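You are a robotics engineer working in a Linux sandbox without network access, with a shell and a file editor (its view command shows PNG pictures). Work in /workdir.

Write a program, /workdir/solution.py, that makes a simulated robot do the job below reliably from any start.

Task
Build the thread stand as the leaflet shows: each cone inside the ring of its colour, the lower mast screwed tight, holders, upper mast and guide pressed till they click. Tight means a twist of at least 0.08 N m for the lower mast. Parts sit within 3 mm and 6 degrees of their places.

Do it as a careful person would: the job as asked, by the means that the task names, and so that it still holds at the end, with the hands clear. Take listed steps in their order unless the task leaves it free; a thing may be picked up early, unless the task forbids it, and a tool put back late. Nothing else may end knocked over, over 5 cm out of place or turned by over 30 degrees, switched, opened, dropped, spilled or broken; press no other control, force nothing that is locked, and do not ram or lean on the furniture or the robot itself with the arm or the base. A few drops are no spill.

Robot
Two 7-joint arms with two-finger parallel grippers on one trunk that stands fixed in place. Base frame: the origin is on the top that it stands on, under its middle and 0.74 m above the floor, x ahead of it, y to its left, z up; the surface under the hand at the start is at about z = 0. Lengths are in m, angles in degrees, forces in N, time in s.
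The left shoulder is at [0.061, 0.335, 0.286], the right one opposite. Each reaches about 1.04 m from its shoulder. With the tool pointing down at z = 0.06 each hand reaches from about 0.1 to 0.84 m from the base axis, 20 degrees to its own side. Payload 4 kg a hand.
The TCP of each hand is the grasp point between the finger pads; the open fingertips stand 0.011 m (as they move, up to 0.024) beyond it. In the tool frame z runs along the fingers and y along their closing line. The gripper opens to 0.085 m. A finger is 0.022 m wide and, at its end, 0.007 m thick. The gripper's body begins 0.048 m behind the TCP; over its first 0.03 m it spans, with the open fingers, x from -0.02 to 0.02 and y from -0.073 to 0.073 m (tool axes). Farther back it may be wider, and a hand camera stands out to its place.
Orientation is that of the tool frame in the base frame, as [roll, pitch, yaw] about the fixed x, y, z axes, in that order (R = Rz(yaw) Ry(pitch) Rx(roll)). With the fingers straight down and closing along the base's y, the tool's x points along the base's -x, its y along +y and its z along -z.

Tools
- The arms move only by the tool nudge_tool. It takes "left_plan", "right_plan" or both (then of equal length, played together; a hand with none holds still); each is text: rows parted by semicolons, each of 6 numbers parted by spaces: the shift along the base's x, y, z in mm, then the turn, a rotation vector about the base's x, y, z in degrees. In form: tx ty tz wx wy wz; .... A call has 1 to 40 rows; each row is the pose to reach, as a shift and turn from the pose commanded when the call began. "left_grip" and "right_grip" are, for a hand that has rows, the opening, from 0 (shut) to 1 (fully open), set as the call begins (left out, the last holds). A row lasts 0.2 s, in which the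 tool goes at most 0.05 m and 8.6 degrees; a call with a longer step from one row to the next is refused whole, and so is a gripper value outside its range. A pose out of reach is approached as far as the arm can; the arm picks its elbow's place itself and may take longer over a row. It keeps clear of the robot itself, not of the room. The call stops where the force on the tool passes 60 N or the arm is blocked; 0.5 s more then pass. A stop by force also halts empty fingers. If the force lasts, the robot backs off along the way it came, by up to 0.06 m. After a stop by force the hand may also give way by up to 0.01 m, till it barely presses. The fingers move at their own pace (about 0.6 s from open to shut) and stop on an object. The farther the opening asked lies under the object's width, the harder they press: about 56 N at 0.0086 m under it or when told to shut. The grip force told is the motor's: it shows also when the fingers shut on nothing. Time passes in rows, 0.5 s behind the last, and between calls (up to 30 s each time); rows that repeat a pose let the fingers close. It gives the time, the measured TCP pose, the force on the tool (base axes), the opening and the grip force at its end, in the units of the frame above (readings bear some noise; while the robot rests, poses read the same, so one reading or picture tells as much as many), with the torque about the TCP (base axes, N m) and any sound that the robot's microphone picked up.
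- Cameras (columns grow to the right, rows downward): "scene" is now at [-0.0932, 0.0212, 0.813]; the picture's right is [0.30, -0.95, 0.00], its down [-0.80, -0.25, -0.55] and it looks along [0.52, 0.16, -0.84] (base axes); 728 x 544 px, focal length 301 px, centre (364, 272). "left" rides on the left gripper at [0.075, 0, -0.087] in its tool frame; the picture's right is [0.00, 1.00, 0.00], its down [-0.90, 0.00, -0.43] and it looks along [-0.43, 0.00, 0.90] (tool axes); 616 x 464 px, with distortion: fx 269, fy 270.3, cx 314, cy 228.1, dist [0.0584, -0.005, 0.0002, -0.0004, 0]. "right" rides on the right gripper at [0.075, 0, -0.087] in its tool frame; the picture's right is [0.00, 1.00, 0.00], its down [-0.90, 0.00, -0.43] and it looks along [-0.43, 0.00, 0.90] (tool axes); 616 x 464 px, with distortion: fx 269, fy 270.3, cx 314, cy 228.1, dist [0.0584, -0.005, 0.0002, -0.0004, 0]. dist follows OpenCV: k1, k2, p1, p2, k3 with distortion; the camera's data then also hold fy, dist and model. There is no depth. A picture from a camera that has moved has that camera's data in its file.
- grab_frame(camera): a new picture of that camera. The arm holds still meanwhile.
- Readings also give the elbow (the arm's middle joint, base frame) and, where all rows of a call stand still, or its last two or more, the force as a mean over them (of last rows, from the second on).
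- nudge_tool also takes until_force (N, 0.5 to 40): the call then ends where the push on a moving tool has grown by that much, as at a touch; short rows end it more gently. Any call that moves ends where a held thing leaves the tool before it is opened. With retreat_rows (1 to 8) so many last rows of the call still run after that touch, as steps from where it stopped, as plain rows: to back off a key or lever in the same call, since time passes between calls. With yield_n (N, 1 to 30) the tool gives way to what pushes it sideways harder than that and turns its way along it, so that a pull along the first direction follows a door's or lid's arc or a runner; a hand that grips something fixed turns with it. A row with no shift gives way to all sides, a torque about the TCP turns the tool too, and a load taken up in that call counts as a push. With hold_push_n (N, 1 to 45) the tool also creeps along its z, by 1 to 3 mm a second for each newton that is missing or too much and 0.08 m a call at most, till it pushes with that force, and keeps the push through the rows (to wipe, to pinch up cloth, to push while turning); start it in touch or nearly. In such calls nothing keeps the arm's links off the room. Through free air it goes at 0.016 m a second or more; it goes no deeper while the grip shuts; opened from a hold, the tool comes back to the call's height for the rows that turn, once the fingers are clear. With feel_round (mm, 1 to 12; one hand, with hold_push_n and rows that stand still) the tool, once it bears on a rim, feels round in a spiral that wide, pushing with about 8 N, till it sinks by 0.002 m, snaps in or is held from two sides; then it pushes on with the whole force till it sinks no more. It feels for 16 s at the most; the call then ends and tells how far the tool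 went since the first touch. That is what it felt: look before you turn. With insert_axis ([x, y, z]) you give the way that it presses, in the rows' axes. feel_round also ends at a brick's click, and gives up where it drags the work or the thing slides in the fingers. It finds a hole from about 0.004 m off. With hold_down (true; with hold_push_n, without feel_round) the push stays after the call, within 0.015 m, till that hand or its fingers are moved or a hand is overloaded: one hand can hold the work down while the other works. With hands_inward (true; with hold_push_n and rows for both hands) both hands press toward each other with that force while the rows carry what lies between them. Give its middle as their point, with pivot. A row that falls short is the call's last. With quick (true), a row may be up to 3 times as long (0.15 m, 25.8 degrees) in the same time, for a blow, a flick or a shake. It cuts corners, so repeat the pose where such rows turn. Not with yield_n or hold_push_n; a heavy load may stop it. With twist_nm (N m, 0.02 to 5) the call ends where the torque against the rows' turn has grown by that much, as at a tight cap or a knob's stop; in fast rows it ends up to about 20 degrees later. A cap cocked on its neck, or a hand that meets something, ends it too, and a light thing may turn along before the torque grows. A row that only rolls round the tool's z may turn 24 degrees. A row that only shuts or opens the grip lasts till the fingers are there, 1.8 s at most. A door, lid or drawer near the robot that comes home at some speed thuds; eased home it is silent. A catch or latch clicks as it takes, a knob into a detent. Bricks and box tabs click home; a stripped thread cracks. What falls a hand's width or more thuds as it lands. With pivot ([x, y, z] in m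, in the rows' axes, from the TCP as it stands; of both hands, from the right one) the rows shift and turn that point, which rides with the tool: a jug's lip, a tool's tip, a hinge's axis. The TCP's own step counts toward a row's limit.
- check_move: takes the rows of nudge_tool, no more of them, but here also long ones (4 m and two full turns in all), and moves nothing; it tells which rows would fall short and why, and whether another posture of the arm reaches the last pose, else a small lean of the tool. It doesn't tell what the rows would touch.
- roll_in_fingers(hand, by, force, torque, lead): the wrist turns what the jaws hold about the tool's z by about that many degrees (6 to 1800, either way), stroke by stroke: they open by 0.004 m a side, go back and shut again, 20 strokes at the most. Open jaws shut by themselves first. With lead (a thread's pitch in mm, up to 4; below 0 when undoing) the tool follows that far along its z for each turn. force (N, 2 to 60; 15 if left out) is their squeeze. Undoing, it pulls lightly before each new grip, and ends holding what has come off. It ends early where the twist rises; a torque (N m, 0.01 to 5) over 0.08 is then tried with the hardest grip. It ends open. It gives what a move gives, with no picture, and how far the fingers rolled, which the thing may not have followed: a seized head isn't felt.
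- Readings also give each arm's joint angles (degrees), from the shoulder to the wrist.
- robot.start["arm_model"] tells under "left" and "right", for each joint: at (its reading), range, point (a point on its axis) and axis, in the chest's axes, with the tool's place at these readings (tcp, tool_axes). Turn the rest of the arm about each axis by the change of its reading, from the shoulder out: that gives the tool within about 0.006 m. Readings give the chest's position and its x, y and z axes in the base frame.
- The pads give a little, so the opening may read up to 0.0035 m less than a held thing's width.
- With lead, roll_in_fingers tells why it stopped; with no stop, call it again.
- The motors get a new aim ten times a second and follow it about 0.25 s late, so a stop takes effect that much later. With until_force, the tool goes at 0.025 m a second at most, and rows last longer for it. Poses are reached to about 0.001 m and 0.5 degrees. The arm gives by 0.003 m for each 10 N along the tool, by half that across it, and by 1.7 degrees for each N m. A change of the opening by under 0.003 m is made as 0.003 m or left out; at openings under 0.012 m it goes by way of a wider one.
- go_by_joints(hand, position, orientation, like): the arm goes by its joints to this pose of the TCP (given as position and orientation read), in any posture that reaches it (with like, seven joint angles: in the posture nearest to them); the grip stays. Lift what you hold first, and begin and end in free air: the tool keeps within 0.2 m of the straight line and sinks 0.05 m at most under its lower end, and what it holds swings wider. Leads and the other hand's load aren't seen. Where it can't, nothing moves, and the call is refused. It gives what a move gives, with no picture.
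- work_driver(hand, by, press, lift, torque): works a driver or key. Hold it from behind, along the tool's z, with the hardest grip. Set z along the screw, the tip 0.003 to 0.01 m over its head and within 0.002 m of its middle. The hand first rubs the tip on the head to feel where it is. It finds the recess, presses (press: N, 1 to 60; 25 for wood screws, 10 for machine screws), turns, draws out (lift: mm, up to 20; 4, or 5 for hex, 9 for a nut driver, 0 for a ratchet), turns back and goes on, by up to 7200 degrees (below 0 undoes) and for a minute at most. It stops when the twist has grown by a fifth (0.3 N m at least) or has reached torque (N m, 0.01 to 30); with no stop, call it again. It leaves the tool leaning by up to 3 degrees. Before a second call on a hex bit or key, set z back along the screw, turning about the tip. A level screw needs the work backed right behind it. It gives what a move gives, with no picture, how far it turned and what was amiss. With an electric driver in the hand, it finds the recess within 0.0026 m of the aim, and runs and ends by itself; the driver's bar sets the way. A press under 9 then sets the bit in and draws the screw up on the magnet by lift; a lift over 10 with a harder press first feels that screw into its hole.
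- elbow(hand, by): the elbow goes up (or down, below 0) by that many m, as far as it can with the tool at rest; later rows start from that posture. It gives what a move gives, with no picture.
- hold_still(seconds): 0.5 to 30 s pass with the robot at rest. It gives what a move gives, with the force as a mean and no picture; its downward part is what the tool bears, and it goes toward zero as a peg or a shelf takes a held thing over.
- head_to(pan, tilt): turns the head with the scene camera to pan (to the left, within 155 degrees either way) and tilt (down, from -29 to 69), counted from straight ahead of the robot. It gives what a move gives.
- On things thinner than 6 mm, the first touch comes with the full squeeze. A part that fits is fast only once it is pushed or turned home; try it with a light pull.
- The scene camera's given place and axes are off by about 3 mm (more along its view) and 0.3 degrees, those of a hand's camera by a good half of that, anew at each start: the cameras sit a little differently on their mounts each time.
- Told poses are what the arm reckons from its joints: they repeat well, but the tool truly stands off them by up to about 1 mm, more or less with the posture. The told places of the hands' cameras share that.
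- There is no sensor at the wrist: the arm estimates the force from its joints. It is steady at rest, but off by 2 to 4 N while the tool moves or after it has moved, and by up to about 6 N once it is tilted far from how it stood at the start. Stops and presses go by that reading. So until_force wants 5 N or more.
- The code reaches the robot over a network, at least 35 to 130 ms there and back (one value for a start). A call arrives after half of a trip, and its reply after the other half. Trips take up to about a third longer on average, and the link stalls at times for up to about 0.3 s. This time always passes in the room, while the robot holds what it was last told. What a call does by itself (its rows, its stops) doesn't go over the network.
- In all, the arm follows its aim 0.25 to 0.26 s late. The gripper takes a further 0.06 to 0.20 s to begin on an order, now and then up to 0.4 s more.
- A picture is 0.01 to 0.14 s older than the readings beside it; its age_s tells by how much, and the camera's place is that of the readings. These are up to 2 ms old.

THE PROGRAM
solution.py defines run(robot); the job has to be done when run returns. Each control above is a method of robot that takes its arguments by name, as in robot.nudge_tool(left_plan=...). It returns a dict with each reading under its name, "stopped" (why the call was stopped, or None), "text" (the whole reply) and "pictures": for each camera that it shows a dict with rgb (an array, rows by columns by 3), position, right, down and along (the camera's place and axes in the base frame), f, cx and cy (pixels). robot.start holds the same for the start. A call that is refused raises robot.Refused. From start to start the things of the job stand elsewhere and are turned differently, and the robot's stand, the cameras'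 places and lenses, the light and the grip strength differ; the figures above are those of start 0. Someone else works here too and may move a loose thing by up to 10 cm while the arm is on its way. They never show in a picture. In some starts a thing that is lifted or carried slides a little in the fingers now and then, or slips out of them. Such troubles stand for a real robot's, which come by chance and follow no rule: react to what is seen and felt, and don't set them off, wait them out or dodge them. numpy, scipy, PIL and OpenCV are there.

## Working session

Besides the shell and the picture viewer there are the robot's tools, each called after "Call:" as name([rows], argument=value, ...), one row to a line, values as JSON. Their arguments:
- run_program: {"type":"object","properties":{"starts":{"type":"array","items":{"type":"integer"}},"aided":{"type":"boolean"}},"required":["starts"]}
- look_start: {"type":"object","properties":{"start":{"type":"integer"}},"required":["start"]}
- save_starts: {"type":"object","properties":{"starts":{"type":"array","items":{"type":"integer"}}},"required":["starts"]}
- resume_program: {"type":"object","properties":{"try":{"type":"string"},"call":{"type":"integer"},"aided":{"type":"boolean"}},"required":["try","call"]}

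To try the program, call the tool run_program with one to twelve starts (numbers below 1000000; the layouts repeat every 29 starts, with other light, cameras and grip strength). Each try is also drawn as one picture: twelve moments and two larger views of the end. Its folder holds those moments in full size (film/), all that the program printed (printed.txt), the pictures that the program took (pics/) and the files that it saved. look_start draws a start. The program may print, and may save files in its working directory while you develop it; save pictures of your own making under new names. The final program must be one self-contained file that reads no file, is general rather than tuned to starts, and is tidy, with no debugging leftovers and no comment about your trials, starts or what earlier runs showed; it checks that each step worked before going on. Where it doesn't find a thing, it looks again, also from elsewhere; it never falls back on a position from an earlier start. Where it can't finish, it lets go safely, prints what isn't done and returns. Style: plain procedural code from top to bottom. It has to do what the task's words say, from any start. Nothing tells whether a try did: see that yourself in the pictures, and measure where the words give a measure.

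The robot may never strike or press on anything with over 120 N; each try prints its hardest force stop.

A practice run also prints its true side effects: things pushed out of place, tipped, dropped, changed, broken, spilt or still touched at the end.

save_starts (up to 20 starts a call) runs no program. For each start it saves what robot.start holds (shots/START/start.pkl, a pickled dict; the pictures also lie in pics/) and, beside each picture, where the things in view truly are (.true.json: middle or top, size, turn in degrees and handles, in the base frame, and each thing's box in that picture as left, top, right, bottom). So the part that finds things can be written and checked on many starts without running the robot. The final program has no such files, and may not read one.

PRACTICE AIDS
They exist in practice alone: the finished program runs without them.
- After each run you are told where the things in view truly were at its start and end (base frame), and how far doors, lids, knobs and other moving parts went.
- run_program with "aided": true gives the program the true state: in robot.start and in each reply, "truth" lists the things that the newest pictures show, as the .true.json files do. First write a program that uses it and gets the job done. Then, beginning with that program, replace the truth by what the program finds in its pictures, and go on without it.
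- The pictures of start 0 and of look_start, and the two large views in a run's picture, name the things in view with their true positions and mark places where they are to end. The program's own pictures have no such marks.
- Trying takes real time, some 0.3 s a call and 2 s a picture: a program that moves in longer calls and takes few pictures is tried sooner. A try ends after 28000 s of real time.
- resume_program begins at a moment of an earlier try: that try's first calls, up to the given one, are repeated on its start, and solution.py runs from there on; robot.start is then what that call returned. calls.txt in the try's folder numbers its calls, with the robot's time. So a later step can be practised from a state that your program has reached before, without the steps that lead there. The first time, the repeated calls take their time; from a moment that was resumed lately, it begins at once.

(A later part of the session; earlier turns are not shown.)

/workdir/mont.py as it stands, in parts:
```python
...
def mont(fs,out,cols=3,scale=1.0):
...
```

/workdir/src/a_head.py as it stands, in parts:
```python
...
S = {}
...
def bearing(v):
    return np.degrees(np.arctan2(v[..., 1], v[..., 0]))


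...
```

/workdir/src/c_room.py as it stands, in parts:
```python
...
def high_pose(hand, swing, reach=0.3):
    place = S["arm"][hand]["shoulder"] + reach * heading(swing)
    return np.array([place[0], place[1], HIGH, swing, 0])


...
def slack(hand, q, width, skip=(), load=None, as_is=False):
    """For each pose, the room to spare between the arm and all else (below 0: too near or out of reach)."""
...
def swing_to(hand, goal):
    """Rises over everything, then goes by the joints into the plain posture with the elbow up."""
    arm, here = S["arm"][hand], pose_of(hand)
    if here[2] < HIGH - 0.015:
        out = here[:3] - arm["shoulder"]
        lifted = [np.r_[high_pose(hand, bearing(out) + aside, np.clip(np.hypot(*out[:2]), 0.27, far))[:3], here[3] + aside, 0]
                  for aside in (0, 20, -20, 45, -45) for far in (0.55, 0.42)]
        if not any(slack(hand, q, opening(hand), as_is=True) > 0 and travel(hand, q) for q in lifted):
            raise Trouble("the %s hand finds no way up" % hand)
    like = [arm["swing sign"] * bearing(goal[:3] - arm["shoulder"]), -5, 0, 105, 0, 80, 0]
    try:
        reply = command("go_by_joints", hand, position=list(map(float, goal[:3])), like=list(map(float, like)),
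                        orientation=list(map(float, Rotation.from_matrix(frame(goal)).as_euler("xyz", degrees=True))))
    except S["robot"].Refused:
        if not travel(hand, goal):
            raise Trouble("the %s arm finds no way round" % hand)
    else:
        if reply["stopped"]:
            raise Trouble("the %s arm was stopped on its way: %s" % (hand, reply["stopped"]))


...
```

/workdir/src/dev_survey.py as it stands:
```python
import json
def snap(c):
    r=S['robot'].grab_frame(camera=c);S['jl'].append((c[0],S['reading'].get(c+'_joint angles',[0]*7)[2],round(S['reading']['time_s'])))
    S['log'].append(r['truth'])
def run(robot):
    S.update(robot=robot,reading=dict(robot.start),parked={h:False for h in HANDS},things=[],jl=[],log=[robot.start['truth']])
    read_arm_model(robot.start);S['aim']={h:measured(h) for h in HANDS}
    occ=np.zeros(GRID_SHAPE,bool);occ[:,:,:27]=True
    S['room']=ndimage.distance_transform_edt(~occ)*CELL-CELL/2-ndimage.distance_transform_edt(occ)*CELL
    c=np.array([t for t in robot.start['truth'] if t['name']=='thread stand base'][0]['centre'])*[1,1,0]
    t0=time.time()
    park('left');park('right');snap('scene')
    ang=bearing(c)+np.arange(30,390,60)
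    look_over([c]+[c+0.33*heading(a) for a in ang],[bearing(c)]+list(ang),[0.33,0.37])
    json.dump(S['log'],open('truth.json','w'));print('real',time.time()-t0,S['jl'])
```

Call:
run_program(starts=[24,16,8], aided=true)

```text
start 24: the program ran to its end; ended at 59 s after 30 calls; force stops 0; side effects: none; picture: runs/010_start24/film.png
truly, at the start (base frame, m): thread stand base middle [0.3, 0.45, 0.034], turned -90.0 degrees; cone cup middle [0.088, 0.485, 0.006], turned -98.0 degrees; red thread cone middle [0.274, 0.234, 0.05], turned 98.0 degrees; cone cup middle [0.326, 0.637, 0.006], turned 104.0 degrees; blue thread cone middle [0.1, 0.219, 0.05], turned -28.0 degrees; cone cup middle [0.415, 0.638, 0.006], turned -8.0 degrees; yellow thread cone middle [0.171, 0.09, 0.05], turned -74.0 degrees; cone holder middle [0.177, 0.656, 0.02], turned -174.0 degrees; cone holder middle [0.364, 0.752, 0.02], turned -74.0 degrees; cone holder middle [0.328, 0.849, 0.02], turned 123.0 degrees; lower mast middle [0.404, 0.209, 0.01], turned 131.0 degrees; upper mast middle [0.343, 0.194, 0.055], turned -92.0 degrees; thread guide middle [0.172, 0.886, 0.011], turned 55.0 degrees; main shaft middle [0.628, -0.02, 0.06], turned 90.0 degrees; peg block middle [0.344, 0.222, 0.011], turned -92.0 degrees; upper rotor middle [0.565, -0.125, 0.007], turned 90.0 degrees
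truly, at the end (base frame, m): thread stand base middle [0.3, 0.45, 0.034], turned -90.0 degrees; cone cup middle [0.088, 0.485, 0.006], turned -98.0 degrees; red thread cone middle [0.274, 0.234, 0.05], turned 98.0 degrees; blue thread cone middle [0.1, 0.219, 0.05], turned -28.0 degrees; yellow thread cone middle [0.171, 0.09, 0.05], turned -74.0 degrees; cone holder middle [0.177, 0.656, 0.02], turned -174.0 degrees; cone holder middle [0.364, 0.752, 0.02], turned -74.0 degrees; cone holder middle [0.328, 0.849, 0.02], turned 123.0 degrees; lower mast middle [0.404, 0.209, 0.01], turned 131.0 degrees; upper mast middle [0.343, 0.194, 0.055], turned -92.0 degrees; thread guide middle [0.172, 0.886, 0.011], turned 55.0 degrees; peg block middle [0.344, 0.222, 0.011], turned -92.0 degrees; small yellow t-shirt middle [0.176, -0.19, 0.034], its own corners (two of the hem, then the upper outer ends) [[0.08, -0.225, 0.007], [0.17, -0.231, 0.003], [0.245, -0.261, 0.002], [0.143, -0.095, 0.002]], the middle of its top edge [0.277, -0.153, 0.01], 23% lying open; thread stand leaflet middle [0.545, 0.327, 0.133], turned -91.0 degrees
real 57.23164224624634 [('s', 0, 14), ('l', -13.9, 19), ('l', -31.0, 21), ('l', -47.0, 24), ('l', -35.3, 26), ('l', -60.5, 30), ('l', -175.4, 40), ('r', -7.7, 59)]

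start 16: the program crashed; ended at 9 s after 3 calls; force stops 0; side effects: none; picture: runs/010_start16/film.png
truly, at the start (base frame, m): thread stand base middle [0.328, -0.141, 0.034], turned -88.0 degrees; cone cup middle [0.128, -0.023, 0.006], turned -118.0 degrees; red thread cone middle [0.395, -0.501, 0.05], turned -147.0 degrees; cone cup middle [0.256, 0.027, 0.006], turned -73.0 degrees; blue thread cone middle [0.213, -0.403, 0.05], turned -14.0 degrees; cone cup middle [0.432, 0.023, 0.006], turned 61.0 degrees; yellow thread cone middle [0.297, -0.471, 0.05], turned -59.0 degrees; cone holder middle [0.3, 0.239, 0.02], turned -139.0 degrees; cone holder middle [0.262, 0.111, 0.02], turned -118.0 degrees; cone holder middle [0.08, 0.061, 0.02], turned 45.0 degrees; lower mast middle [0.225, -0.301, 0.01], turned 132.0 degrees; upper mast middle [0.325, -0.395, 0.055], turned -96.0 degrees; thread guide middle [0.185, 0.233, 0.011], turned -104.0 degrees; thread stand leaflet middle [0.581, -0.261, 0.133], turned -97.0 degrees; music box leaflet middle [0.586, 0.215, 0.133], turned 90.0 degrees; peg block middle [0.328, -0.367, 0.011], turned -96.0 degrees
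truly, at the end (base frame, m): thread stand base middle [0.328, -0.141, 0.034], turned -88.0 degrees; cone cup middle [0.128, -0.023, 0.006], turned -118.0 degrees; red thread cone middle [0.395, -0.501, 0.05], turned -147.0 degrees; cone cup middle [0.256, 0.027, 0.006], turned -73.0 degrees; blue thread cone middle [0.213, -0.403, 0.05], turned -14.0 degrees; cone cup middle [0.432, 0.023, 0.006], turned 61.0 degrees; yellow thread cone middle [0.297, -0.471, 0.05], turned -59.0 degrees; cone holder middle [0.3, 0.239, 0.02], turned -139.0 degrees; cone holder middle [0.262, 0.111, 0.02], turned -118.0 degrees; cone holder middle [0.08, 0.061, 0.02], turned 45.0 degrees; lower mast middle [0.225, -0.301, 0.01], turned 132.0 degrees; upper mast middle [0.325, -0.395, 0.055], turned -96.0 degrees; thread guide middle [0.185, 0.233, 0.011], turned -104.0 degrees; thread stand leaflet middle [0.581, -0.261, 0.133], turned -97.0 degrees; peg block middle [0.328, -0.367, 0.011], turned -96.0 degrees; main shaft middle [0.628, -0.62, 0.06], turned 90.0 degrees
Traceback (most recent call last):
  File "solution.py", line 605, in run
    park('left');park('right');snap('scene')
                 ~~~~^^^^^^^^^
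  File "solution.py", line 448, in park
    swing_to(hand, parking_pose(hand))
    ~~~~~~~~^^^^^^^^^^^^^^^^^^^^^^^^^^
  File "solution.py", line 432, in swing_to
    raise Trouble("the %s hand finds no way up" % hand)
<run_path>.Trouble: the right hand finds no way up

start 8: the program ran to its end; ended at 65 s after 34 calls; force stops 0; side effects: none; picture: runs/010_start8/film.png
truly, at the start (base frame, m): thread stand base middle [0.389, 0.247, 0.034], turned -135.0 degrees; cone cup middle [0.343, 0.545, 0.006], turned 28.0 degrees; red thread cone middle [0.159, 0.255, 0.05], turned 50.0 degrees; cone cup middle [0.532, 0.552, 0.006], turned -109.0 degrees; blue thread cone middle [0.214, 0.376, 0.05], turned -161.0 degrees; cone cup middle [0.575, 0.338, 0.006], turned -64.0 degrees; yellow thread cone middle [0.206, 0.038, 0.05], turned 15.0 degrees; cone holder middle [0.56, 0.459, 0.02], turned 108.0 degrees; cone holder middle [0.427, 0.42, 0.02], turned 66.0 degrees; cone holder middle [0.673, 0.396, 0.02], turned -148.0 degrees; lower mast middle [0.318, 0.127, 0.01], turned -35.0 degrees; upper mast middle [0.324, 0.017, 0.055], turned -129.0 degrees; thread guide middle [0.687, 0.665, 0.011], turned 68.0 degrees; thread stand leaflet middle [0.518, -0.04, 0.133], turned -145.0 degrees; peg block middle [0.341, 0.039, 0.011], turned -128.0 degrees; main shaft middle [0.288, -0.317, 0.06], turned 45.0 degrees
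truly, at the end (base frame, m): thread stand base middle [0.389, 0.247, 0.034], turned -135.0 degrees; cone cup middle [0.343, 0.545, 0.006], turned 28.0 degrees; red thread cone middle [0.159, 0.255, 0.05], turned 50.0 degrees; cone cup middle [0.532, 0.552, 0.006], turned -109.0 degrees; blue thread cone middle [0.214, 0.376, 0.05], turned -161.0 degrees; cone cup middle [0.575, 0.338, 0.006], turned -64.0 degrees; yellow thread cone middle [0.206, 0.038, 0.05], turned 15.0 degrees; cone holder middle [0.56, 0.459, 0.02], turned 108.0 degrees; cone holder middle [0.427, 0.42, 0.02], turned 66.0 degrees; lower mast middle [0.318, 0.127, 0.01], turned -35.0 degrees; upper mast middle [0.324, 0.017, 0.055], turned -129.0 degrees; thread guide middle [0.687, 0.665, 0.011], turned 68.0 degrees; peg block middle [0.341, 0.039, 0.011], turned -128.0 degrees; thread stand leaflet middle [0.518, -0.04, 0.133], turned -145.0 degrees
real 58.74657368659973 [('s', 0, 19), ('l', -32.9, 26), ('l', -47.2, 29), ('l', -56.9, 31), ('l', -72.4, 35), ('l', -37.9, 42), ('r', -2.1, 62), ('r', -2.3, 65)]
```

```bash
cd /workdir; python3 - <<'E'
s=open('src/c_room.py').read()
a=s.index('        lifted = [np.r_');b=s.index('        if not any(slack(hand, q, opening')
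s=s[:a]+'''        roll = np.clip(arm["roll sign"] * S["reading"][hand + "_joint angles"][6], -120, 120)
        lifted = [high_pose(hand, bearing(out) + aside, np.clip(np.hypot(*out[:2]), 0.27, far)) + [0, 0, 0, roll, 0]
                  for aside in (0, 20, -20, 45, -45) for far in (0.55, 0.42)]
'''+s[b:]
open('src/c_room.py','w').write(s)
s=open('src/dev_survey.py').read()
s=s.replace(",S['jl'])",")")
open('src/dev_survey.py','w').write(s)
E
cat src/a_head.py src/b_arm.py src/c_room.py src/e_grasp.py src/f_survey.py src/dev_truth.py src/dev_survey.py > solution.py
```

```text
(no output)
```

Call:
run_program(starts=[16,1,2,4,6,7,11,18,20,21,22,27], aided=true)

```text
start 16: the program ran to its end; ended at 65 s after 34 calls; force stops 0; side effects: none; picture: runs/011_start16/film.png
truly, at the start (base frame, m): thread stand base middle [0.328, -0.141, 0.034], turned -88.0 degrees; cone cup middle [0.128, -0.023, 0.006], turned -118.0 degrees; red thread cone middle [0.395, -0.501, 0.05], turned -147.0 degrees; cone cup middle [0.256, 0.027, 0.006], turned -73.0 degrees; blue thread cone middle [0.213, -0.403, 0.05], turned -14.0 degrees; cone cup middle [0.432, 0.023, 0.006], turned 61.0 degrees; yellow thread cone middle [0.297, -0.471, 0.05], turned -59.0 degrees; cone holder middle [0.3, 0.239, 0.02], turned -139.0 degrees; cone holder middle [0.262, 0.111, 0.02], turned -118.0 degrees; cone holder middle [0.08, 0.061, 0.02], turned 45.0 degrees; lower mast middle [0.225, -0.301, 0.01], turned 132.0 degrees; upper mast middle [0.325, -0.395, 0.055], turned -96.0 degrees; thread guide middle [0.185, 0.233, 0.011], turned -104.0 degrees; thread stand leaflet middle [0.581, -0.261, 0.133], turned -97.0 degrees; music box leaflet middle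 [0.586, 0.215, 0.133], turned 90.0 degrees; peg block middle [0.328, -0.367, 0.011], turned -96.0 degrees
truly, at the end (base frame, m): thread stand base middle [0.328, -0.141, 0.034], turned -88.0 degrees; cone cup middle [0.128, -0.023, 0.006], turned -118.0 degrees; red thread cone middle [0.395, -0.501, 0.05], turned -147.0 degrees; cone cup middle [0.256, 0.027, 0.006], turned -73.0 degrees; blue thread cone middle [0.213, -0.403, 0.05], turned -14.0 degrees; cone cup middle [0.432, 0.023, 0.006], turned 61.0 degrees; yellow thread cone middle [0.297, -0.471, 0.05], turned -59.0 degrees; cone holder middle [0.3, 0.239, 0.02], turned -139.0 degrees; cone holder middle [0.262, 0.111, 0.02], turned -118.0 degrees; cone holder middle [0.08, 0.061, 0.02], turned 45.0 degrees; lower mast middle [0.225, -0.301, 0.01], turned 132.0 degrees; upper mast middle [0.325, -0.395, 0.055], turned -96.0 degrees; thread guide middle [0.185, 0.233, 0.011], turned -104.0 degrees
real 60.90213418006897

start 1: the program ran to its end; ended at 63 s after 34 calls; force stops 0; side effects: none; picture: runs/011_start1/film.png
truly, at the start (base frame, m): thread stand base middle [0.401, 0.105, 0.034], turned 179.0 degrees; cone cup middle [0.675, 0.251, 0.006], turned -87.0 degrees; red thread cone middle [0.093, 0.056, 0.05], turned -152.0 degrees; cone cup middle [0.579, 0.113, 0.006], turned -39.0 degrees; blue thread cone middle [0.202, 0.263, 0.05], turned -84.0 degrees; cone cup middle [0.485, 0.274, 0.006], turned -95.0 degrees; yellow thread cone middle [0.096, 0.206, 0.05], turned 129.0 degrees; cone holder middle [0.794, 0.051, 0.02], turned -30.0 degrees; cone holder middle [0.726, 0.104, 0.02], turned 85.0 degrees; cone holder middle [0.661, 0.034, 0.02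], turned 102.0 degrees; lower mast middle [0.401, -0.033, 0.01], turned 47.0 degrees; upper mast middle [0.185, 0.061, 0.055], turned -174.0 degrees; thread guide middle [0.799, 0.276, 0.011], turned 59.0 degrees; thread stand leaflet middle [0.323, -0.177, 0.133], turned 179.0 degrees; peg block middle [0.213, 0.063, 0.011], turned -174.0 degrees
truly, at the end (base frame, m): thread stand base middle [0.401, 0.105, 0.034], turned 179.0 degrees; cone cup middle [0.675, 0.251, 0.006], turned -87.0 degrees; red thread cone middle [0.093, 0.056, 0.05], turned -152.0 degrees; cone cup middle [0.579, 0.113, 0.006], turned -39.0 degrees; blue thread cone middle [0.202, 0.263, 0.05], turned -84.0 degrees; cone cup middle [0.485, 0.274, 0.006], turned -95.0 degrees; yellow thread cone middle [0.096, 0.206, 0.05], turned 129.0 degrees; cone holder middle [0.794, 0.051, 0.02], turned -30.0 degrees; cone holder middle [0.726, 0.104, 0.02], turned 85.0 degrees; cone holder middle [0.661, 0.034, 0.02], turned 102.0 degrees; lower mast middle [0.401, -0.033, 0.01], turned 47.0 degrees; upper mast middle [0.185, 0.061, 0.055], turned -174.0 degrees; thread guide middle [0.799, 0.276, 0.011], turned 59.0 degrees; peg block middle [0.213, 0.063, 0.011], turned -174.0 degrees
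real 57.74690866470337

start 2: the program ran to its end; ended at 59 s after 33 calls; force stops 0; side effects: none; picture: runs/011_start2/film.png
truly, at the start (base frame, m): thread stand base middle [0.397, 0.27, 0.034], turned -139.0 degrees; cone cup middle [0.436, 0.551, 0.006], turned 159.0 degrees; red thread cone middle [0.187, 0.122, 0.05], turned 76.0 degrees; cone cup middle [0.525, 0.366, 0.006], turned -135.0 degrees; blue thread cone middle [0.213, -0.06, 0.05], turned 133.0 degrees; cone cup middle [0.63, 0.319, 0.006], turned -154.0 degrees; yellow thread cone middle [0.032, 0.12, 0.05], turned -146.0 degrees; cone holder middle [0.476, 0.471, 0.02], turned -42.0 degrees; cone holder middle [0.558, 0.456, 0.02], turned -142.0 degrees; cone holder middle [0.695, 0.39, 0.02], turned 34.0 degrees; lower mast middle [0.141, -0.004, 0.01], turned 138.0 degrees; upper mast middle [0.352, 0.009, 0.055], turned -116.0 degrees; thread guide middle [0.617, 0.597, 0.011], turned 176.0 degrees; thread stand leaflet middle [0.52, -0.032, 0.133], turned -137.0 degrees; peg block middle [0.364, 0.034, 0.011], turned -116.0 degrees; main shaft middle [0.289, -0.317, 0.06], turned 45.0 degrees
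truly, at the end (base frame, m): thread stand base middle [0.397, 0.27, 0.034], turned -139.0 degrees; red thread cone middle [0.187, 0.122, 0.05], turned 76.0 degrees; cone cup middle [0.525, 0.366, 0.006], turned -135.0 degrees; blue thread cone middle [0.213, -0.06, 0.05], turned 133.0 degrees; cone cup middle [0.63, 0.319, 0.006], turned -154.0 degrees; yellow thread cone middle [0.032, 0.12, 0.05], turned -146.0 degrees; cone holder middle [0.476, 0.471, 0.02], turned -42.0 degrees; cone holder middle [0.558, 0.456, 0.02], turned -142.0 degrees; cone holder middle [0.695, 0.39, 0.02], turned 34.0 degrees; lower mast middle [0.141, -0.004, 0.01], turned 138.0 degrees; upper mast middle [0.352, 0.009, 0.055], turned -116.0 degrees; peg block middle [0.364, 0.034, 0.011], turned -116.0 degrees
real 53.38782024383545

start 4: the program ran to its end; ended at 65 s after 32 calls; force stops 0; side effects: none; picture: runs/011_start4/film.png
truly, at the start (base frame, m): thread stand base middle [0.316, -0.148, 0.034], turned -89.0 degrees; cone cup middle [0.154, -0.059, 0.006], turned -107.0 degrees; cone cup middle [0.245, 0.044, 0.006], turned 168.0 degrees; blue thread cone middle [0.262, -0.307, 0.05], turned 21.0 degrees; cone cup middle [0.343, 0.071, 0.006], turned -5.0 degrees; yellow thread cone middle [0.259, -0.407, 0.05], turned -133.0 degrees; cone holder middle [0.164, 0.02, 0.02], turned 119.0 degrees; cone holder middle [0.329, 0.156, 0.02], turned 160.0 degrees; cone holder middle [0.174, 0.199, 0.02], turned -65.0 degrees; lower mast middle [0.147, -0.378, 0.01], turned 170.0 degrees; upper mast middle [0.385, -0.365, 0.055], turned -69.0 degrees; thread guide middle [0.389, 0.313, 0.011], turned -100.0 degrees; music box leaflet middle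 [0.586, 0.215, 0.133], turned 90.0 degrees; thread stand leaflet middle [0.582, -0.272, 0.133], turned -77.0 degrees; peg block middle [0.375, -0.339, 0.011], turned -69.0 degrees
truly, at the end (base frame, m): thread stand base middle [0.316, -0.148, 0.034], turned -89.0 degrees; cone cup middle [0.154, -0.059, 0.006], turned -107.0 degrees; cone cup middle [0.245, 0.044, 0.006], turned 168.0 degrees; blue thread cone middle [0.262, -0.307, 0.05], turned 21.0 degrees; cone cup middle [0.343, 0.071, 0.006], turned -5.0 degrees; yellow thread cone middle [0.259, -0.407, 0.05], turned -133.0 degrees; cone holder middle [0.164, 0.02, 0.02], turned 119.0 degrees; cone holder middle [0.329, 0.156, 0.02], turned 160.0 degrees; cone holder middle [0.174, 0.199, 0.02], turned -65.0 degrees; lower mast middle [0.147, -0.378, 0.01], turned 170.0 degrees; upper mast middle [0.385, -0.365, 0.055], turned -69.0 degrees; thread guide middle [0.389, 0.313, 0.011], turned -100.0 degrees
real 58.449827909469604

start 6: the program ran to its end; ended at 65 s after 34 calls; force stops 0; side effects: none; picture: runs/011_start6/film.png
truly, at the start (base frame, m): thread stand base middle [0.327, -0.097, 0.034], turned -92.0 degrees; cone cup middle [0.106, -0.027, 0.006], turned -62.0 degrees; red thread cone middle [0.199, -0.275, 0.05], turned 60.0 degrees; cone cup middle [0.312, 0.098, 0.006], turned -153.0 degrees; cone cup middle [0.429, 0.077, 0.006], turned -92.0 degrees; yellow thread cone middle [0.336, -0.406, 0.05], turned 106.0 degrees; cone holder middle [0.095, 0.179, 0.02], turned 114.0 degrees; cone holder middle [0.216, 0.1, 0.02], turned -118.0 degrees; cone holder middle [0.442, 0.205, 0.02], turned 97.0 degrees; lower mast middle [0.419, -0.349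, 0.01], turned -42.0 degrees; upper mast middle [0.384, -0.32, 0.055], turned -91.0 degrees; thread guide middle [0.268, 0.363, 0.011], turned -151.0 degrees; thread stand leaflet middle [0.586, -0.187, 0.133], turned -91.0 degrees; music box leaflet middle [0.586, 0.265, 0.133], turned 90.0 degrees; peg block middle [0.385, -0.292, 0.011], turned -91.0 degrees
truly, at the end (base frame, m): thread stand base middle [0.327, -0.097, 0.034], turned -92.0 degrees; cone cup middle [0.106, -0.027, 0.006], turned -62.0 degrees; red thread cone middle [0.199, -0.275, 0.05], turned 60.0 degrees; cone cup middle [0.312, 0.098, 0.006], turned -153.0 degrees; blue thread cone middle [0.179, -0.448, 0.05], turned -67.0 degrees; cone cup middle [0.429, 0.077, 0.006], turned -92.0 degrees; yellow thread cone middle [0.336, -0.406, 0.05], turned 106.0 degrees; cone holder middle [0.095, 0.179, 0.02], turned 114.0 degrees; cone holder middle [0.216, 0.1, 0.02], turned -118.0 degrees; cone holder middle [0.442, 0.205, 0.02], turned 97.0 degrees; lower mast middle [0.419, -0.349, 0.01], turned -42.0 degrees; upper mast middle [0.384, -0.32, 0.055], turned -91.0 degrees; thread guide middle [0.268, 0.363, 0.011], turned -151.0 degrees
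real 56.55343723297119

start 7: the program ran to its end; ended at 67 s after 29 calls; force stops 0; side effects: none; picture: runs/011_start7/film.png
truly, at the start (base frame, m): thread stand base middle [0.282, -0.036, 0.034], turned 84.0 degrees; cone cup middle [0.175, 0.14, 0.006], turned -82.0 degrees; red thread cone middle [0.309, -0.215, 0.05], turned 18.0 degrees; cone cup middle [0.321, 0.243, 0.006], turned 125.0 degrees; blue thread cone middle [0.178, -0.234, 0.05], turned 71.0 degrees; cone cup middle [0.311, 0.141, 0.006], turned 145.0 degrees; yellow thread cone middle [0.192, -0.35, 0.05], turned -5.0 degrees; cone holder middle [0.212, 0.354, 0.02], turned -5.0 degrees; cone holder middle [0.05, 0.174, 0.02], turned -171.0 degrees; cone holder middle [0.403, 0.21, 0.02], turned 83.0 degrees; lower mast middle [0.467, 0.133, 0.01], turned -9.0 degrees; upper mast middle [0.396, -0.249, 0.055], turned -80.0 degrees; thread guide middle [0.375, 0.428, 0.011], turned -74.0 degrees; music box leaflet middle [0.586, 0.315, 0.133], turned 90.0 degrees; thread stand leaflet middle [0.587, -0.203, 0.133], turned -77.0 degrees; peg block middle [0.391, -0.222, 0.011], turned -80.0 degrees
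truly, at the end (base frame, m): thread stand base middle [0.282, -0.036, 0.034], turned 84.0 degrees; cone cup middle [0.175, 0.14, 0.006], turned -82.0 degrees; red thread cone middle [0.309, -0.215, 0.05], turned 18.0 degrees; cone cup middle [0.321, 0.243, 0.006], turned 125.0 degrees; blue thread cone middle [0.178, -0.234, 0.05], turned 71.0 degrees; cone cup middle [0.311, 0.141, 0.006], turned 145.0 degrees; yellow thread cone middle [0.192, -0.35, 0.05], turned -5.0 degrees; cone holder middle [0.212, 0.354, 0.02], turned -5.0 degrees; cone holder middle [0.05, 0.174, 0.02], turned -171.0 degrees; cone holder middle [0.403, 0.21, 0.02], turned 83.0 degrees; lower mast middle [0.467, 0.133, 0.01], turned -9.0 degrees; upper mast middle [0.396, -0.249, 0.055], turned -80.0 degrees; thread guide middle [0.375, 0.428, 0.011], turned -74.0 degrees
real 58.240506410598755

start 11: the program ran to its end; ended at 76 s after 40 calls; force stops 0; side effects: none; picture: runs/011_start11/film.png
truly, at the start (base frame, m): thread stand base middle [0.302, -0.133, 0.034], turned -88.0 degrees; cone cup middle [0.127, 0.137, 0.006], turned -170.0 degrees; red thread cone middle [0.412, -0.514, 0.05], turned 29.0 degrees; cone cup middle [0.289, 0.104, 0.006], turned -137.0 degrees; blue thread cone middle [0.222, -0.29, 0.05], turned -166.0 degrees; cone cup middle [0.404, 0.05, 0.006], turned 114.0 degrees; yellow thread cone middle [0.29, -0.383, 0.05], turned 101.0 degrees; cone holder middle [0.095, -0.018, 0.02], turned -145.0 degrees; cone holder middle [0.386, 0.192, 0.02], turned 87.0 degrees; cone holder middle [0.216, 0.019, 0.02], turned -94.0 degrees; lower mast middle [0.497, -0.393, 0.01], turned 145.0 degrees; upper mast middle [0.404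, -0.405, 0.055], turned -74.0 degrees; thread guide middle [0.267, 0.237, 0.011], turned 0.0 degrees; thread stand leaflet middle [0.622, -0.234, 0.133], turned -88.0 degrees; music box leaflet middle [0.586, 0.215, 0.133], turned 90.0 degrees; peg block middle [0.396, -0.378, 0.011], turned -74.0 degrees
truly, at the end (base frame, m): thread stand base middle [0.302, -0.133, 0.034], turned -88.0 degrees; cone cup middle [0.127, 0.137, 0.006], turned -170.0 degrees; red thread cone middle [0.412, -0.514, 0.05], turned 29.0 degrees; cone cup middle [0.289, 0.104, 0.006], turned -137.0 degrees; blue thread cone middle [0.222, -0.29, 0.05], turned -166.0 degrees; cone cup middle [0.404, 0.05, 0.006], turned 114.0 degrees; yellow thread cone middle [0.29, -0.383, 0.05], turned 101.0 degrees; cone holder middle [0.095, -0.018, 0.02], turned -145.0 degrees; cone holder middle [0.386, 0.192, 0.02], turned 87.0 degrees; cone holder middle [0.216, 0.019, 0.02], turned -94.0 degrees; lower mast middle [0.497, -0.393, 0.01], turned 145.0 degrees; upper mast middle [0.404, -0.405, 0.055], turned -74.0 degrees; thread guide middle [0.267, 0.237, 0.011], turned 0.0 degrees
real 71.14110088348389

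start 18: the program ran to its end; ended at 62 s after 30 calls; force stops 0; side effects: none; picture: runs/011_start18/film.png
truly, at the start (base frame, m): thread stand base middle [0.219, 0.048, 0.034], turned -89.0 degrees; cone cup middle [0.054, 0.181, 0.006], turned -120.0 degrees; red thread cone middle [0.157, -0.331, 0.05], turned -35.0 degrees; cone cup middle [0.152, 0.251, 0.006], turned 129.0 degrees; blue thread cone middle [0.008, -0.103, 0.05], turned 79.0 degrees; cone cup middle [-0.051, 0.179, 0.006], turned 44.0 degrees; yellow thread cone middle [0.126, -0.177, 0.05], turned 33.0 degrees; cone holder middle [0.173, 0.375, 0.02], turned -62.0 degrees; cone holder middle [0.259, 0.384, 0.02], turned -156.0 degrees; cone holder middle [0.238, 0.225, 0.02], turned 122.0 degrees; lower mast middle [0.227, -0.25, 0.01], turned 111.0 degrees; upper mast middle [0.251, -0.17, 0.055], turned -99.0 degrees; thread guide middle [0.255, 0.513, 0.011], turned 153.0 degrees; thread stand leaflet middle [0.497, -0.098, 0.133], turned -87.0 degrees; music box leaflet middle [0.486, 0.415, 0.133], turned 90.0 degrees; peg block middle [0.255, -0.142, 0.011], turned -99.0 degrees
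truly, at the end (base frame, m): thread stand base middle [0.219, 0.048, 0.034], turned -89.0 degrees; cone cup middle [0.054, 0.181, 0.006], turned -120.0 degrees; red thread cone middle [0.157, -0.331, 0.05], turned -35.0 degrees; cone cup middle [0.152, 0.251, 0.006], turned 129.0 degrees; blue thread cone middle [0.008, -0.103, 0.05], turned 79.0 degrees; cone cup middle [-0.051, 0.179, 0.006], turned 44.0 degrees; yellow thread cone middle [0.126, -0.177, 0.05], turned 33.0 degrees; cone holder middle [0.173, 0.375, 0.02], turned -62.0 degrees; cone holder middle [0.259, 0.384, 0.02], turned -156.0 degrees; cone holder middle [0.238, 0.225, 0.02], turned 122.0 degrees; lower mast middle [0.227, -0.25, 0.01], turned 111.0 degrees; upper mast middle [0.251, -0.17, 0.055], turned -99.0 degrees; thread guide middle [0.255, 0.513, 0.011], turned 153.0 degrees; music box leaflet middle [0.486, 0.415, 0.133], turned 90.0 degrees
real 60.20851802825928

start 20: the program ran to its end; ended at 68 s after 36 calls; force stops 0; side effects: none; picture: runs/011_start20/film.png
truly, at the start (base frame, m): thread stand base middle [0.4, 0.15, 0.034], turned 180.0 degrees; cone cup middle [0.583, 0.265, 0.006], turned -170.0 degrees; red thread cone middle [0.234, 0.411, 0.05], turned -81.0 degrees; cone cup middle [0.573, 0.113, 0.006], turned -134.0 degrees; blue thread cone middle [0.11, 0.014, 0.05], turned -42.0 degrees; cone cup middle [0.571, 0.015, 0.006], turned -12.0 degrees; yellow thread cone middle [0.211, -0.024, 0.05], turned 13.0 degrees; cone holder middle [0.657, 0.137, 0.02], turned -29.0 degrees; cone holder middle [0.738, 0.301, 0.02], turned 7.0 degrees; cone holder middle [0.676, 0.048, 0.02], turned 137.0 degrees; lower mast middle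 [0.209, 0.166, 0.017], turned -157.0 degrees; upper mast middle [0.168, 0.109, 0.055], turned -164.0 degrees; thread guide middle [0.805, 0.143, 0.011], turned -122.0 degrees; thread stand leaflet middle [0.3, -0.173, 0.133], turned 179.0 degrees; peg block middle [0.195, 0.116, 0.011], turned -164.0 degrees; new comb middle [0.405, -0.324, 0.016], turned 0.0 degrees
truly, at the end (base frame, m): thread stand base middle [0.4, 0.15, 0.034], turned 180.0 degrees; cone cup middle [0.583, 0.265, 0.006], turned -170.0 degrees; red thread cone middle [0.234, 0.411, 0.05], turned -81.0 degrees; cone cup middle [0.573, 0.113, 0.006], turned -134.0 degrees; blue thread cone middle [0.11, 0.014, 0.05], turned -42.0 degrees; cone cup middle [0.571, 0.015, 0.006], turned -12.0 degrees; yellow thread cone middle [0.211, -0.024, 0.05], turned 13.0 degrees; cone holder middle [0.657, 0.137, 0.02], turned -29.0 degrees; cone holder middle [0.738, 0.301, 0.02], turned 7.0 degrees; cone holder middle [0.676, 0.048, 0.02], turned 137.0 degrees; lower mast middle [0.209, 0.166, 0.017], turned -157.0 degrees; upper mast middle [0.168, 0.109, 0.055], turned -164.0 degrees; thread guide middle [0.805, 0.143, 0.011], turned -122.0 degrees; peg block middle [0.195, 0.116, 0.011], turned -164.0 degrees; thread stand leaflet middle [0.3, -0.173, 0.133], turned 179.0 degrees
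real 64.23300051689148

start 21: the program ran to its end; ended at 62 s after 34 calls; force stops 0; side effects: none; picture: runs/011_start21/film.png
truly, at the start (base frame, m): thread stand base middle [0.4, 0.15, 0.034], turned 180.0 degrees; cone cup middle [0.736, 0.172, 0.006], turned -123.0 degrees; red thread cone middle [0.088, 0.079, 0.05], turned 133.0 degrees; cone cup middle [0.575, 0.119, 0.006], turned 12.0 degrees; blue thread cone middle [0.251, 0.339, 0.05], turned -30.0 degrees; cone cup middle [0.58, 0.379, 0.006], turned 31.0 degrees; yellow thread cone middle [0.206, 0.187, 0.05], turned 129.0 degrees; cone holder middle [0.581, 0.201, 0.02], turned 40.0 degrees; cone holder middle [0.647, 0.172, 0.02], turned -89.0 degrees; cone holder middle [0.735, 0.076, 0.02], turned -113.0 degrees; lower mast middle [0.567, 0.05, 0.01], turned 22.0 degrees; upper mast middle [0.194, 0.031, 0.055], turned 176.0 degrees; thread guide middle [0.859, 0.221, 0.011], turned 82.0 degrees; thread stand leaflet middle [0.296, -0.16, 0.133], turned -176.0 degrees; peg block middle [0.222, 0.03, 0.011], turned 176.0 degrees; new comb middle [0.405, -0.324, 0.016], turned 0.0 degrees
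truly, at the end (base frame, m): thread stand base middle [0.4, 0.15, 0.034], turned 180.0 degrees; cone cup middle [0.736, 0.172, 0.006], turned -123.0 degrees; red thread cone middle [0.088, 0.079, 0.05], turned 133.0 degrees; cone cup middle [0.575, 0.119, 0.006], turned 12.0 degrees; blue thread cone middle [0.251, 0.339, 0.05], turned -30.0 degrees; cone cup middle [0.58, 0.379, 0.006], turned 31.0 degrees; yellow thread cone middle [0.206, 0.187, 0.05], turned 129.0 degrees; cone holder middle [0.581, 0.201, 0.02], turned 40.0 degrees; cone holder middle [0.647, 0.172, 0.02], turned -89.0 degrees; cone holder middle [0.735, 0.076, 0.02], turned -113.0 degrees; lower mast middle [0.567, 0.05, 0.01], turned 22.0 degrees; upper mast middle [0.194, 0.031, 0.055], turned 176.0 degrees; thread guide middle [0.859, 0.221, 0.011], turned 82.0 degrees; peg block middle [0.222, 0.03, 0.011], turned 176.0 degrees; thread stand leaflet middle [0.296, -0.16, 0.133], turned -176.0 degrees
real 57.795166969299316

start 22: the program ran to its end; ended at 63 s after 34 calls; force stops 0; side effects: none; picture: runs/011_start22/film.png
truly, at the start (base frame, m): thread stand base middle [0.397, 0.194, 0.034], turned -180.0 degrees; cone cup middle [0.566, 0.232, 0.006], turned -177.0 degrees; red thread cone middle [0.008, 0.169, 0.051], turned -160.0 degrees; cone cup middle [0.587, 0.085, 0.006], turned -172.0 degrees; blue thread cone middle [0.219, 0.216, 0.05], turned 43.0 degrees; cone cup middle [0.722, 0.185, 0.006], turned 82.0 degrees; yellow thread cone middle [0.09, 0.224, 0.05], turned 2.0 degrees; cone holder middle [0.667, 0.084, 0.02], turned -77.0 degrees; cone holder middle [0.683, 0.014, 0.02], turned 68.0 degrees; cone holder middle [0.511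, 0.425, 0.02], turned -156.0 degrees; lower mast middle [0.338, 0.066, 0.01], turned -71.0 degrees; upper mast middle [0.188, 0.065, 0.055], turned -159.0 degrees; thread guide middle [0.843, 0.155, 0.011], turned -171.0 degrees; thread stand leaflet middle [0.286, -0.103, 0.133], turned 178.0 degrees; peg block middle [0.214, 0.075, 0.011], turned -159.0 degrees; new comb middle [0.405, -0.324, 0.016], turned 0.0 degrees
truly, at the end (base frame, m): thread stand base middle [0.397, 0.194, 0.034], turned -180.0 degrees; cone cup middle [0.566, 0.232, 0.006], turned -177.0 degrees; red thread cone middle [0.008, 0.169, 0.051], turned -160.0 degrees; cone cup middle [0.587, 0.085, 0.006], turned -172.0 degrees; blue thread cone middle [0.219, 0.216, 0.05], turned 43.0 degrees; cone cup middle [0.722, 0.185, 0.006], turned 82.0 degrees; yellow thread cone middle [0.09, 0.224, 0.05], turned 2.0 degrees; cone holder middle [0.667, 0.084, 0.02], turned -77.0 degrees; cone holder middle [0.683, 0.014, 0.02], turned 68.0 degrees; cone holder middle [0.511, 0.425, 0.02], turned -156.0 degrees; lower mast middle [0.338, 0.066, 0.01], turned -71.0 degrees; upper mast middle [0.188, 0.065, 0.055], turned -159.0 degrees; thread guide middle [0.843, 0.155, 0.011], turned -171.0 degrees; peg block middle [0.214, 0.075, 0.011], turned -159.0 degrees; thread stand leaflet middle [0.286, -0.103, 0.133], turned 178.0 degrees
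real 55.41549062728882

start 27: the program ran to its end; ended at 63 s after 34 calls; force stops 0; side effects: none; picture: runs/011_start27/film.png
truly, at the start (base frame, m): thread stand base middle [0.325, -0.09, 0.034], turned -91.0 degrees; cone cup middle [0.109, -0.016, 0.006], turned -118.0 degrees; red thread cone middle [0.202, -0.488, 0.05], turned 69.0 degrees; cone cup middle [0.318, 0.1, 0.006], turned -111.0 degrees; blue thread cone middle [0.24, -0.26, 0.05], turned -55.0 degrees; cone cup middle [0.427, 0.124, 0.006], turned -48.0 degrees; yellow thread cone middle [0.191, -0.347, 0.05], turned 32.0 degrees; cone holder middle [0.18, 0.194, 0.02], turned -51.0 degrees; cone holder middle [0.299, 0.199, 0.02], turned -164.0 degrees; cone holder middle [0.216, 0.06, 0.02], turned -123.0 degrees; lower mast middle [0.375, -0.371, 0.018], turned -155.0 degrees; upper mast middle [0.355, -0.34, 0.055], turned -75.0 degrees; thread guide middle [0.3, 0.335, 0.011], turned 122.0 degrees; thread stand leaflet middle [0.595, -0.241, 0.133], turned -97.0 degrees; music box leaflet middle [0.586, 0.265, 0.133], turned 90.0 degrees; peg block middle [0.348, -0.313, 0.011], turned -75.0 degrees
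truly, at the end (base frame, m): thread stand base middle [0.325, -0.09, 0.034], turned -91.0 degrees; cone cup middle [0.109, -0.016, 0.006], turned -118.0 degrees; red thread cone middle [0.202, -0.488, 0.05], turned 69.0 degrees; cone cup middle [0.318, 0.1, 0.006], turned -111.0 degrees; blue thread cone middle [0.24, -0.26, 0.05], turned -55.0 degrees; cone cup middle [0.427, 0.124, 0.006], turned -48.0 degrees; yellow thread cone middle [0.191, -0.347, 0.05], turned 32.0 degrees; cone holder middle [0.18, 0.194, 0.02], turned -51.0 degrees; cone holder middle [0.299, 0.199, 0.02], turned -164.0 degrees; cone holder middle [0.216, 0.06, 0.02], turned -123.0 degrees; lower mast middle [0.375, -0.371, 0.018], turned -155.0 degrees; upper mast middle [0.355, -0.34, 0.055], turned -75.0 degrees; thread guide middle [0.3, 0.335, 0.011], turned 122.0 degrees
real 56.37579846382141
```

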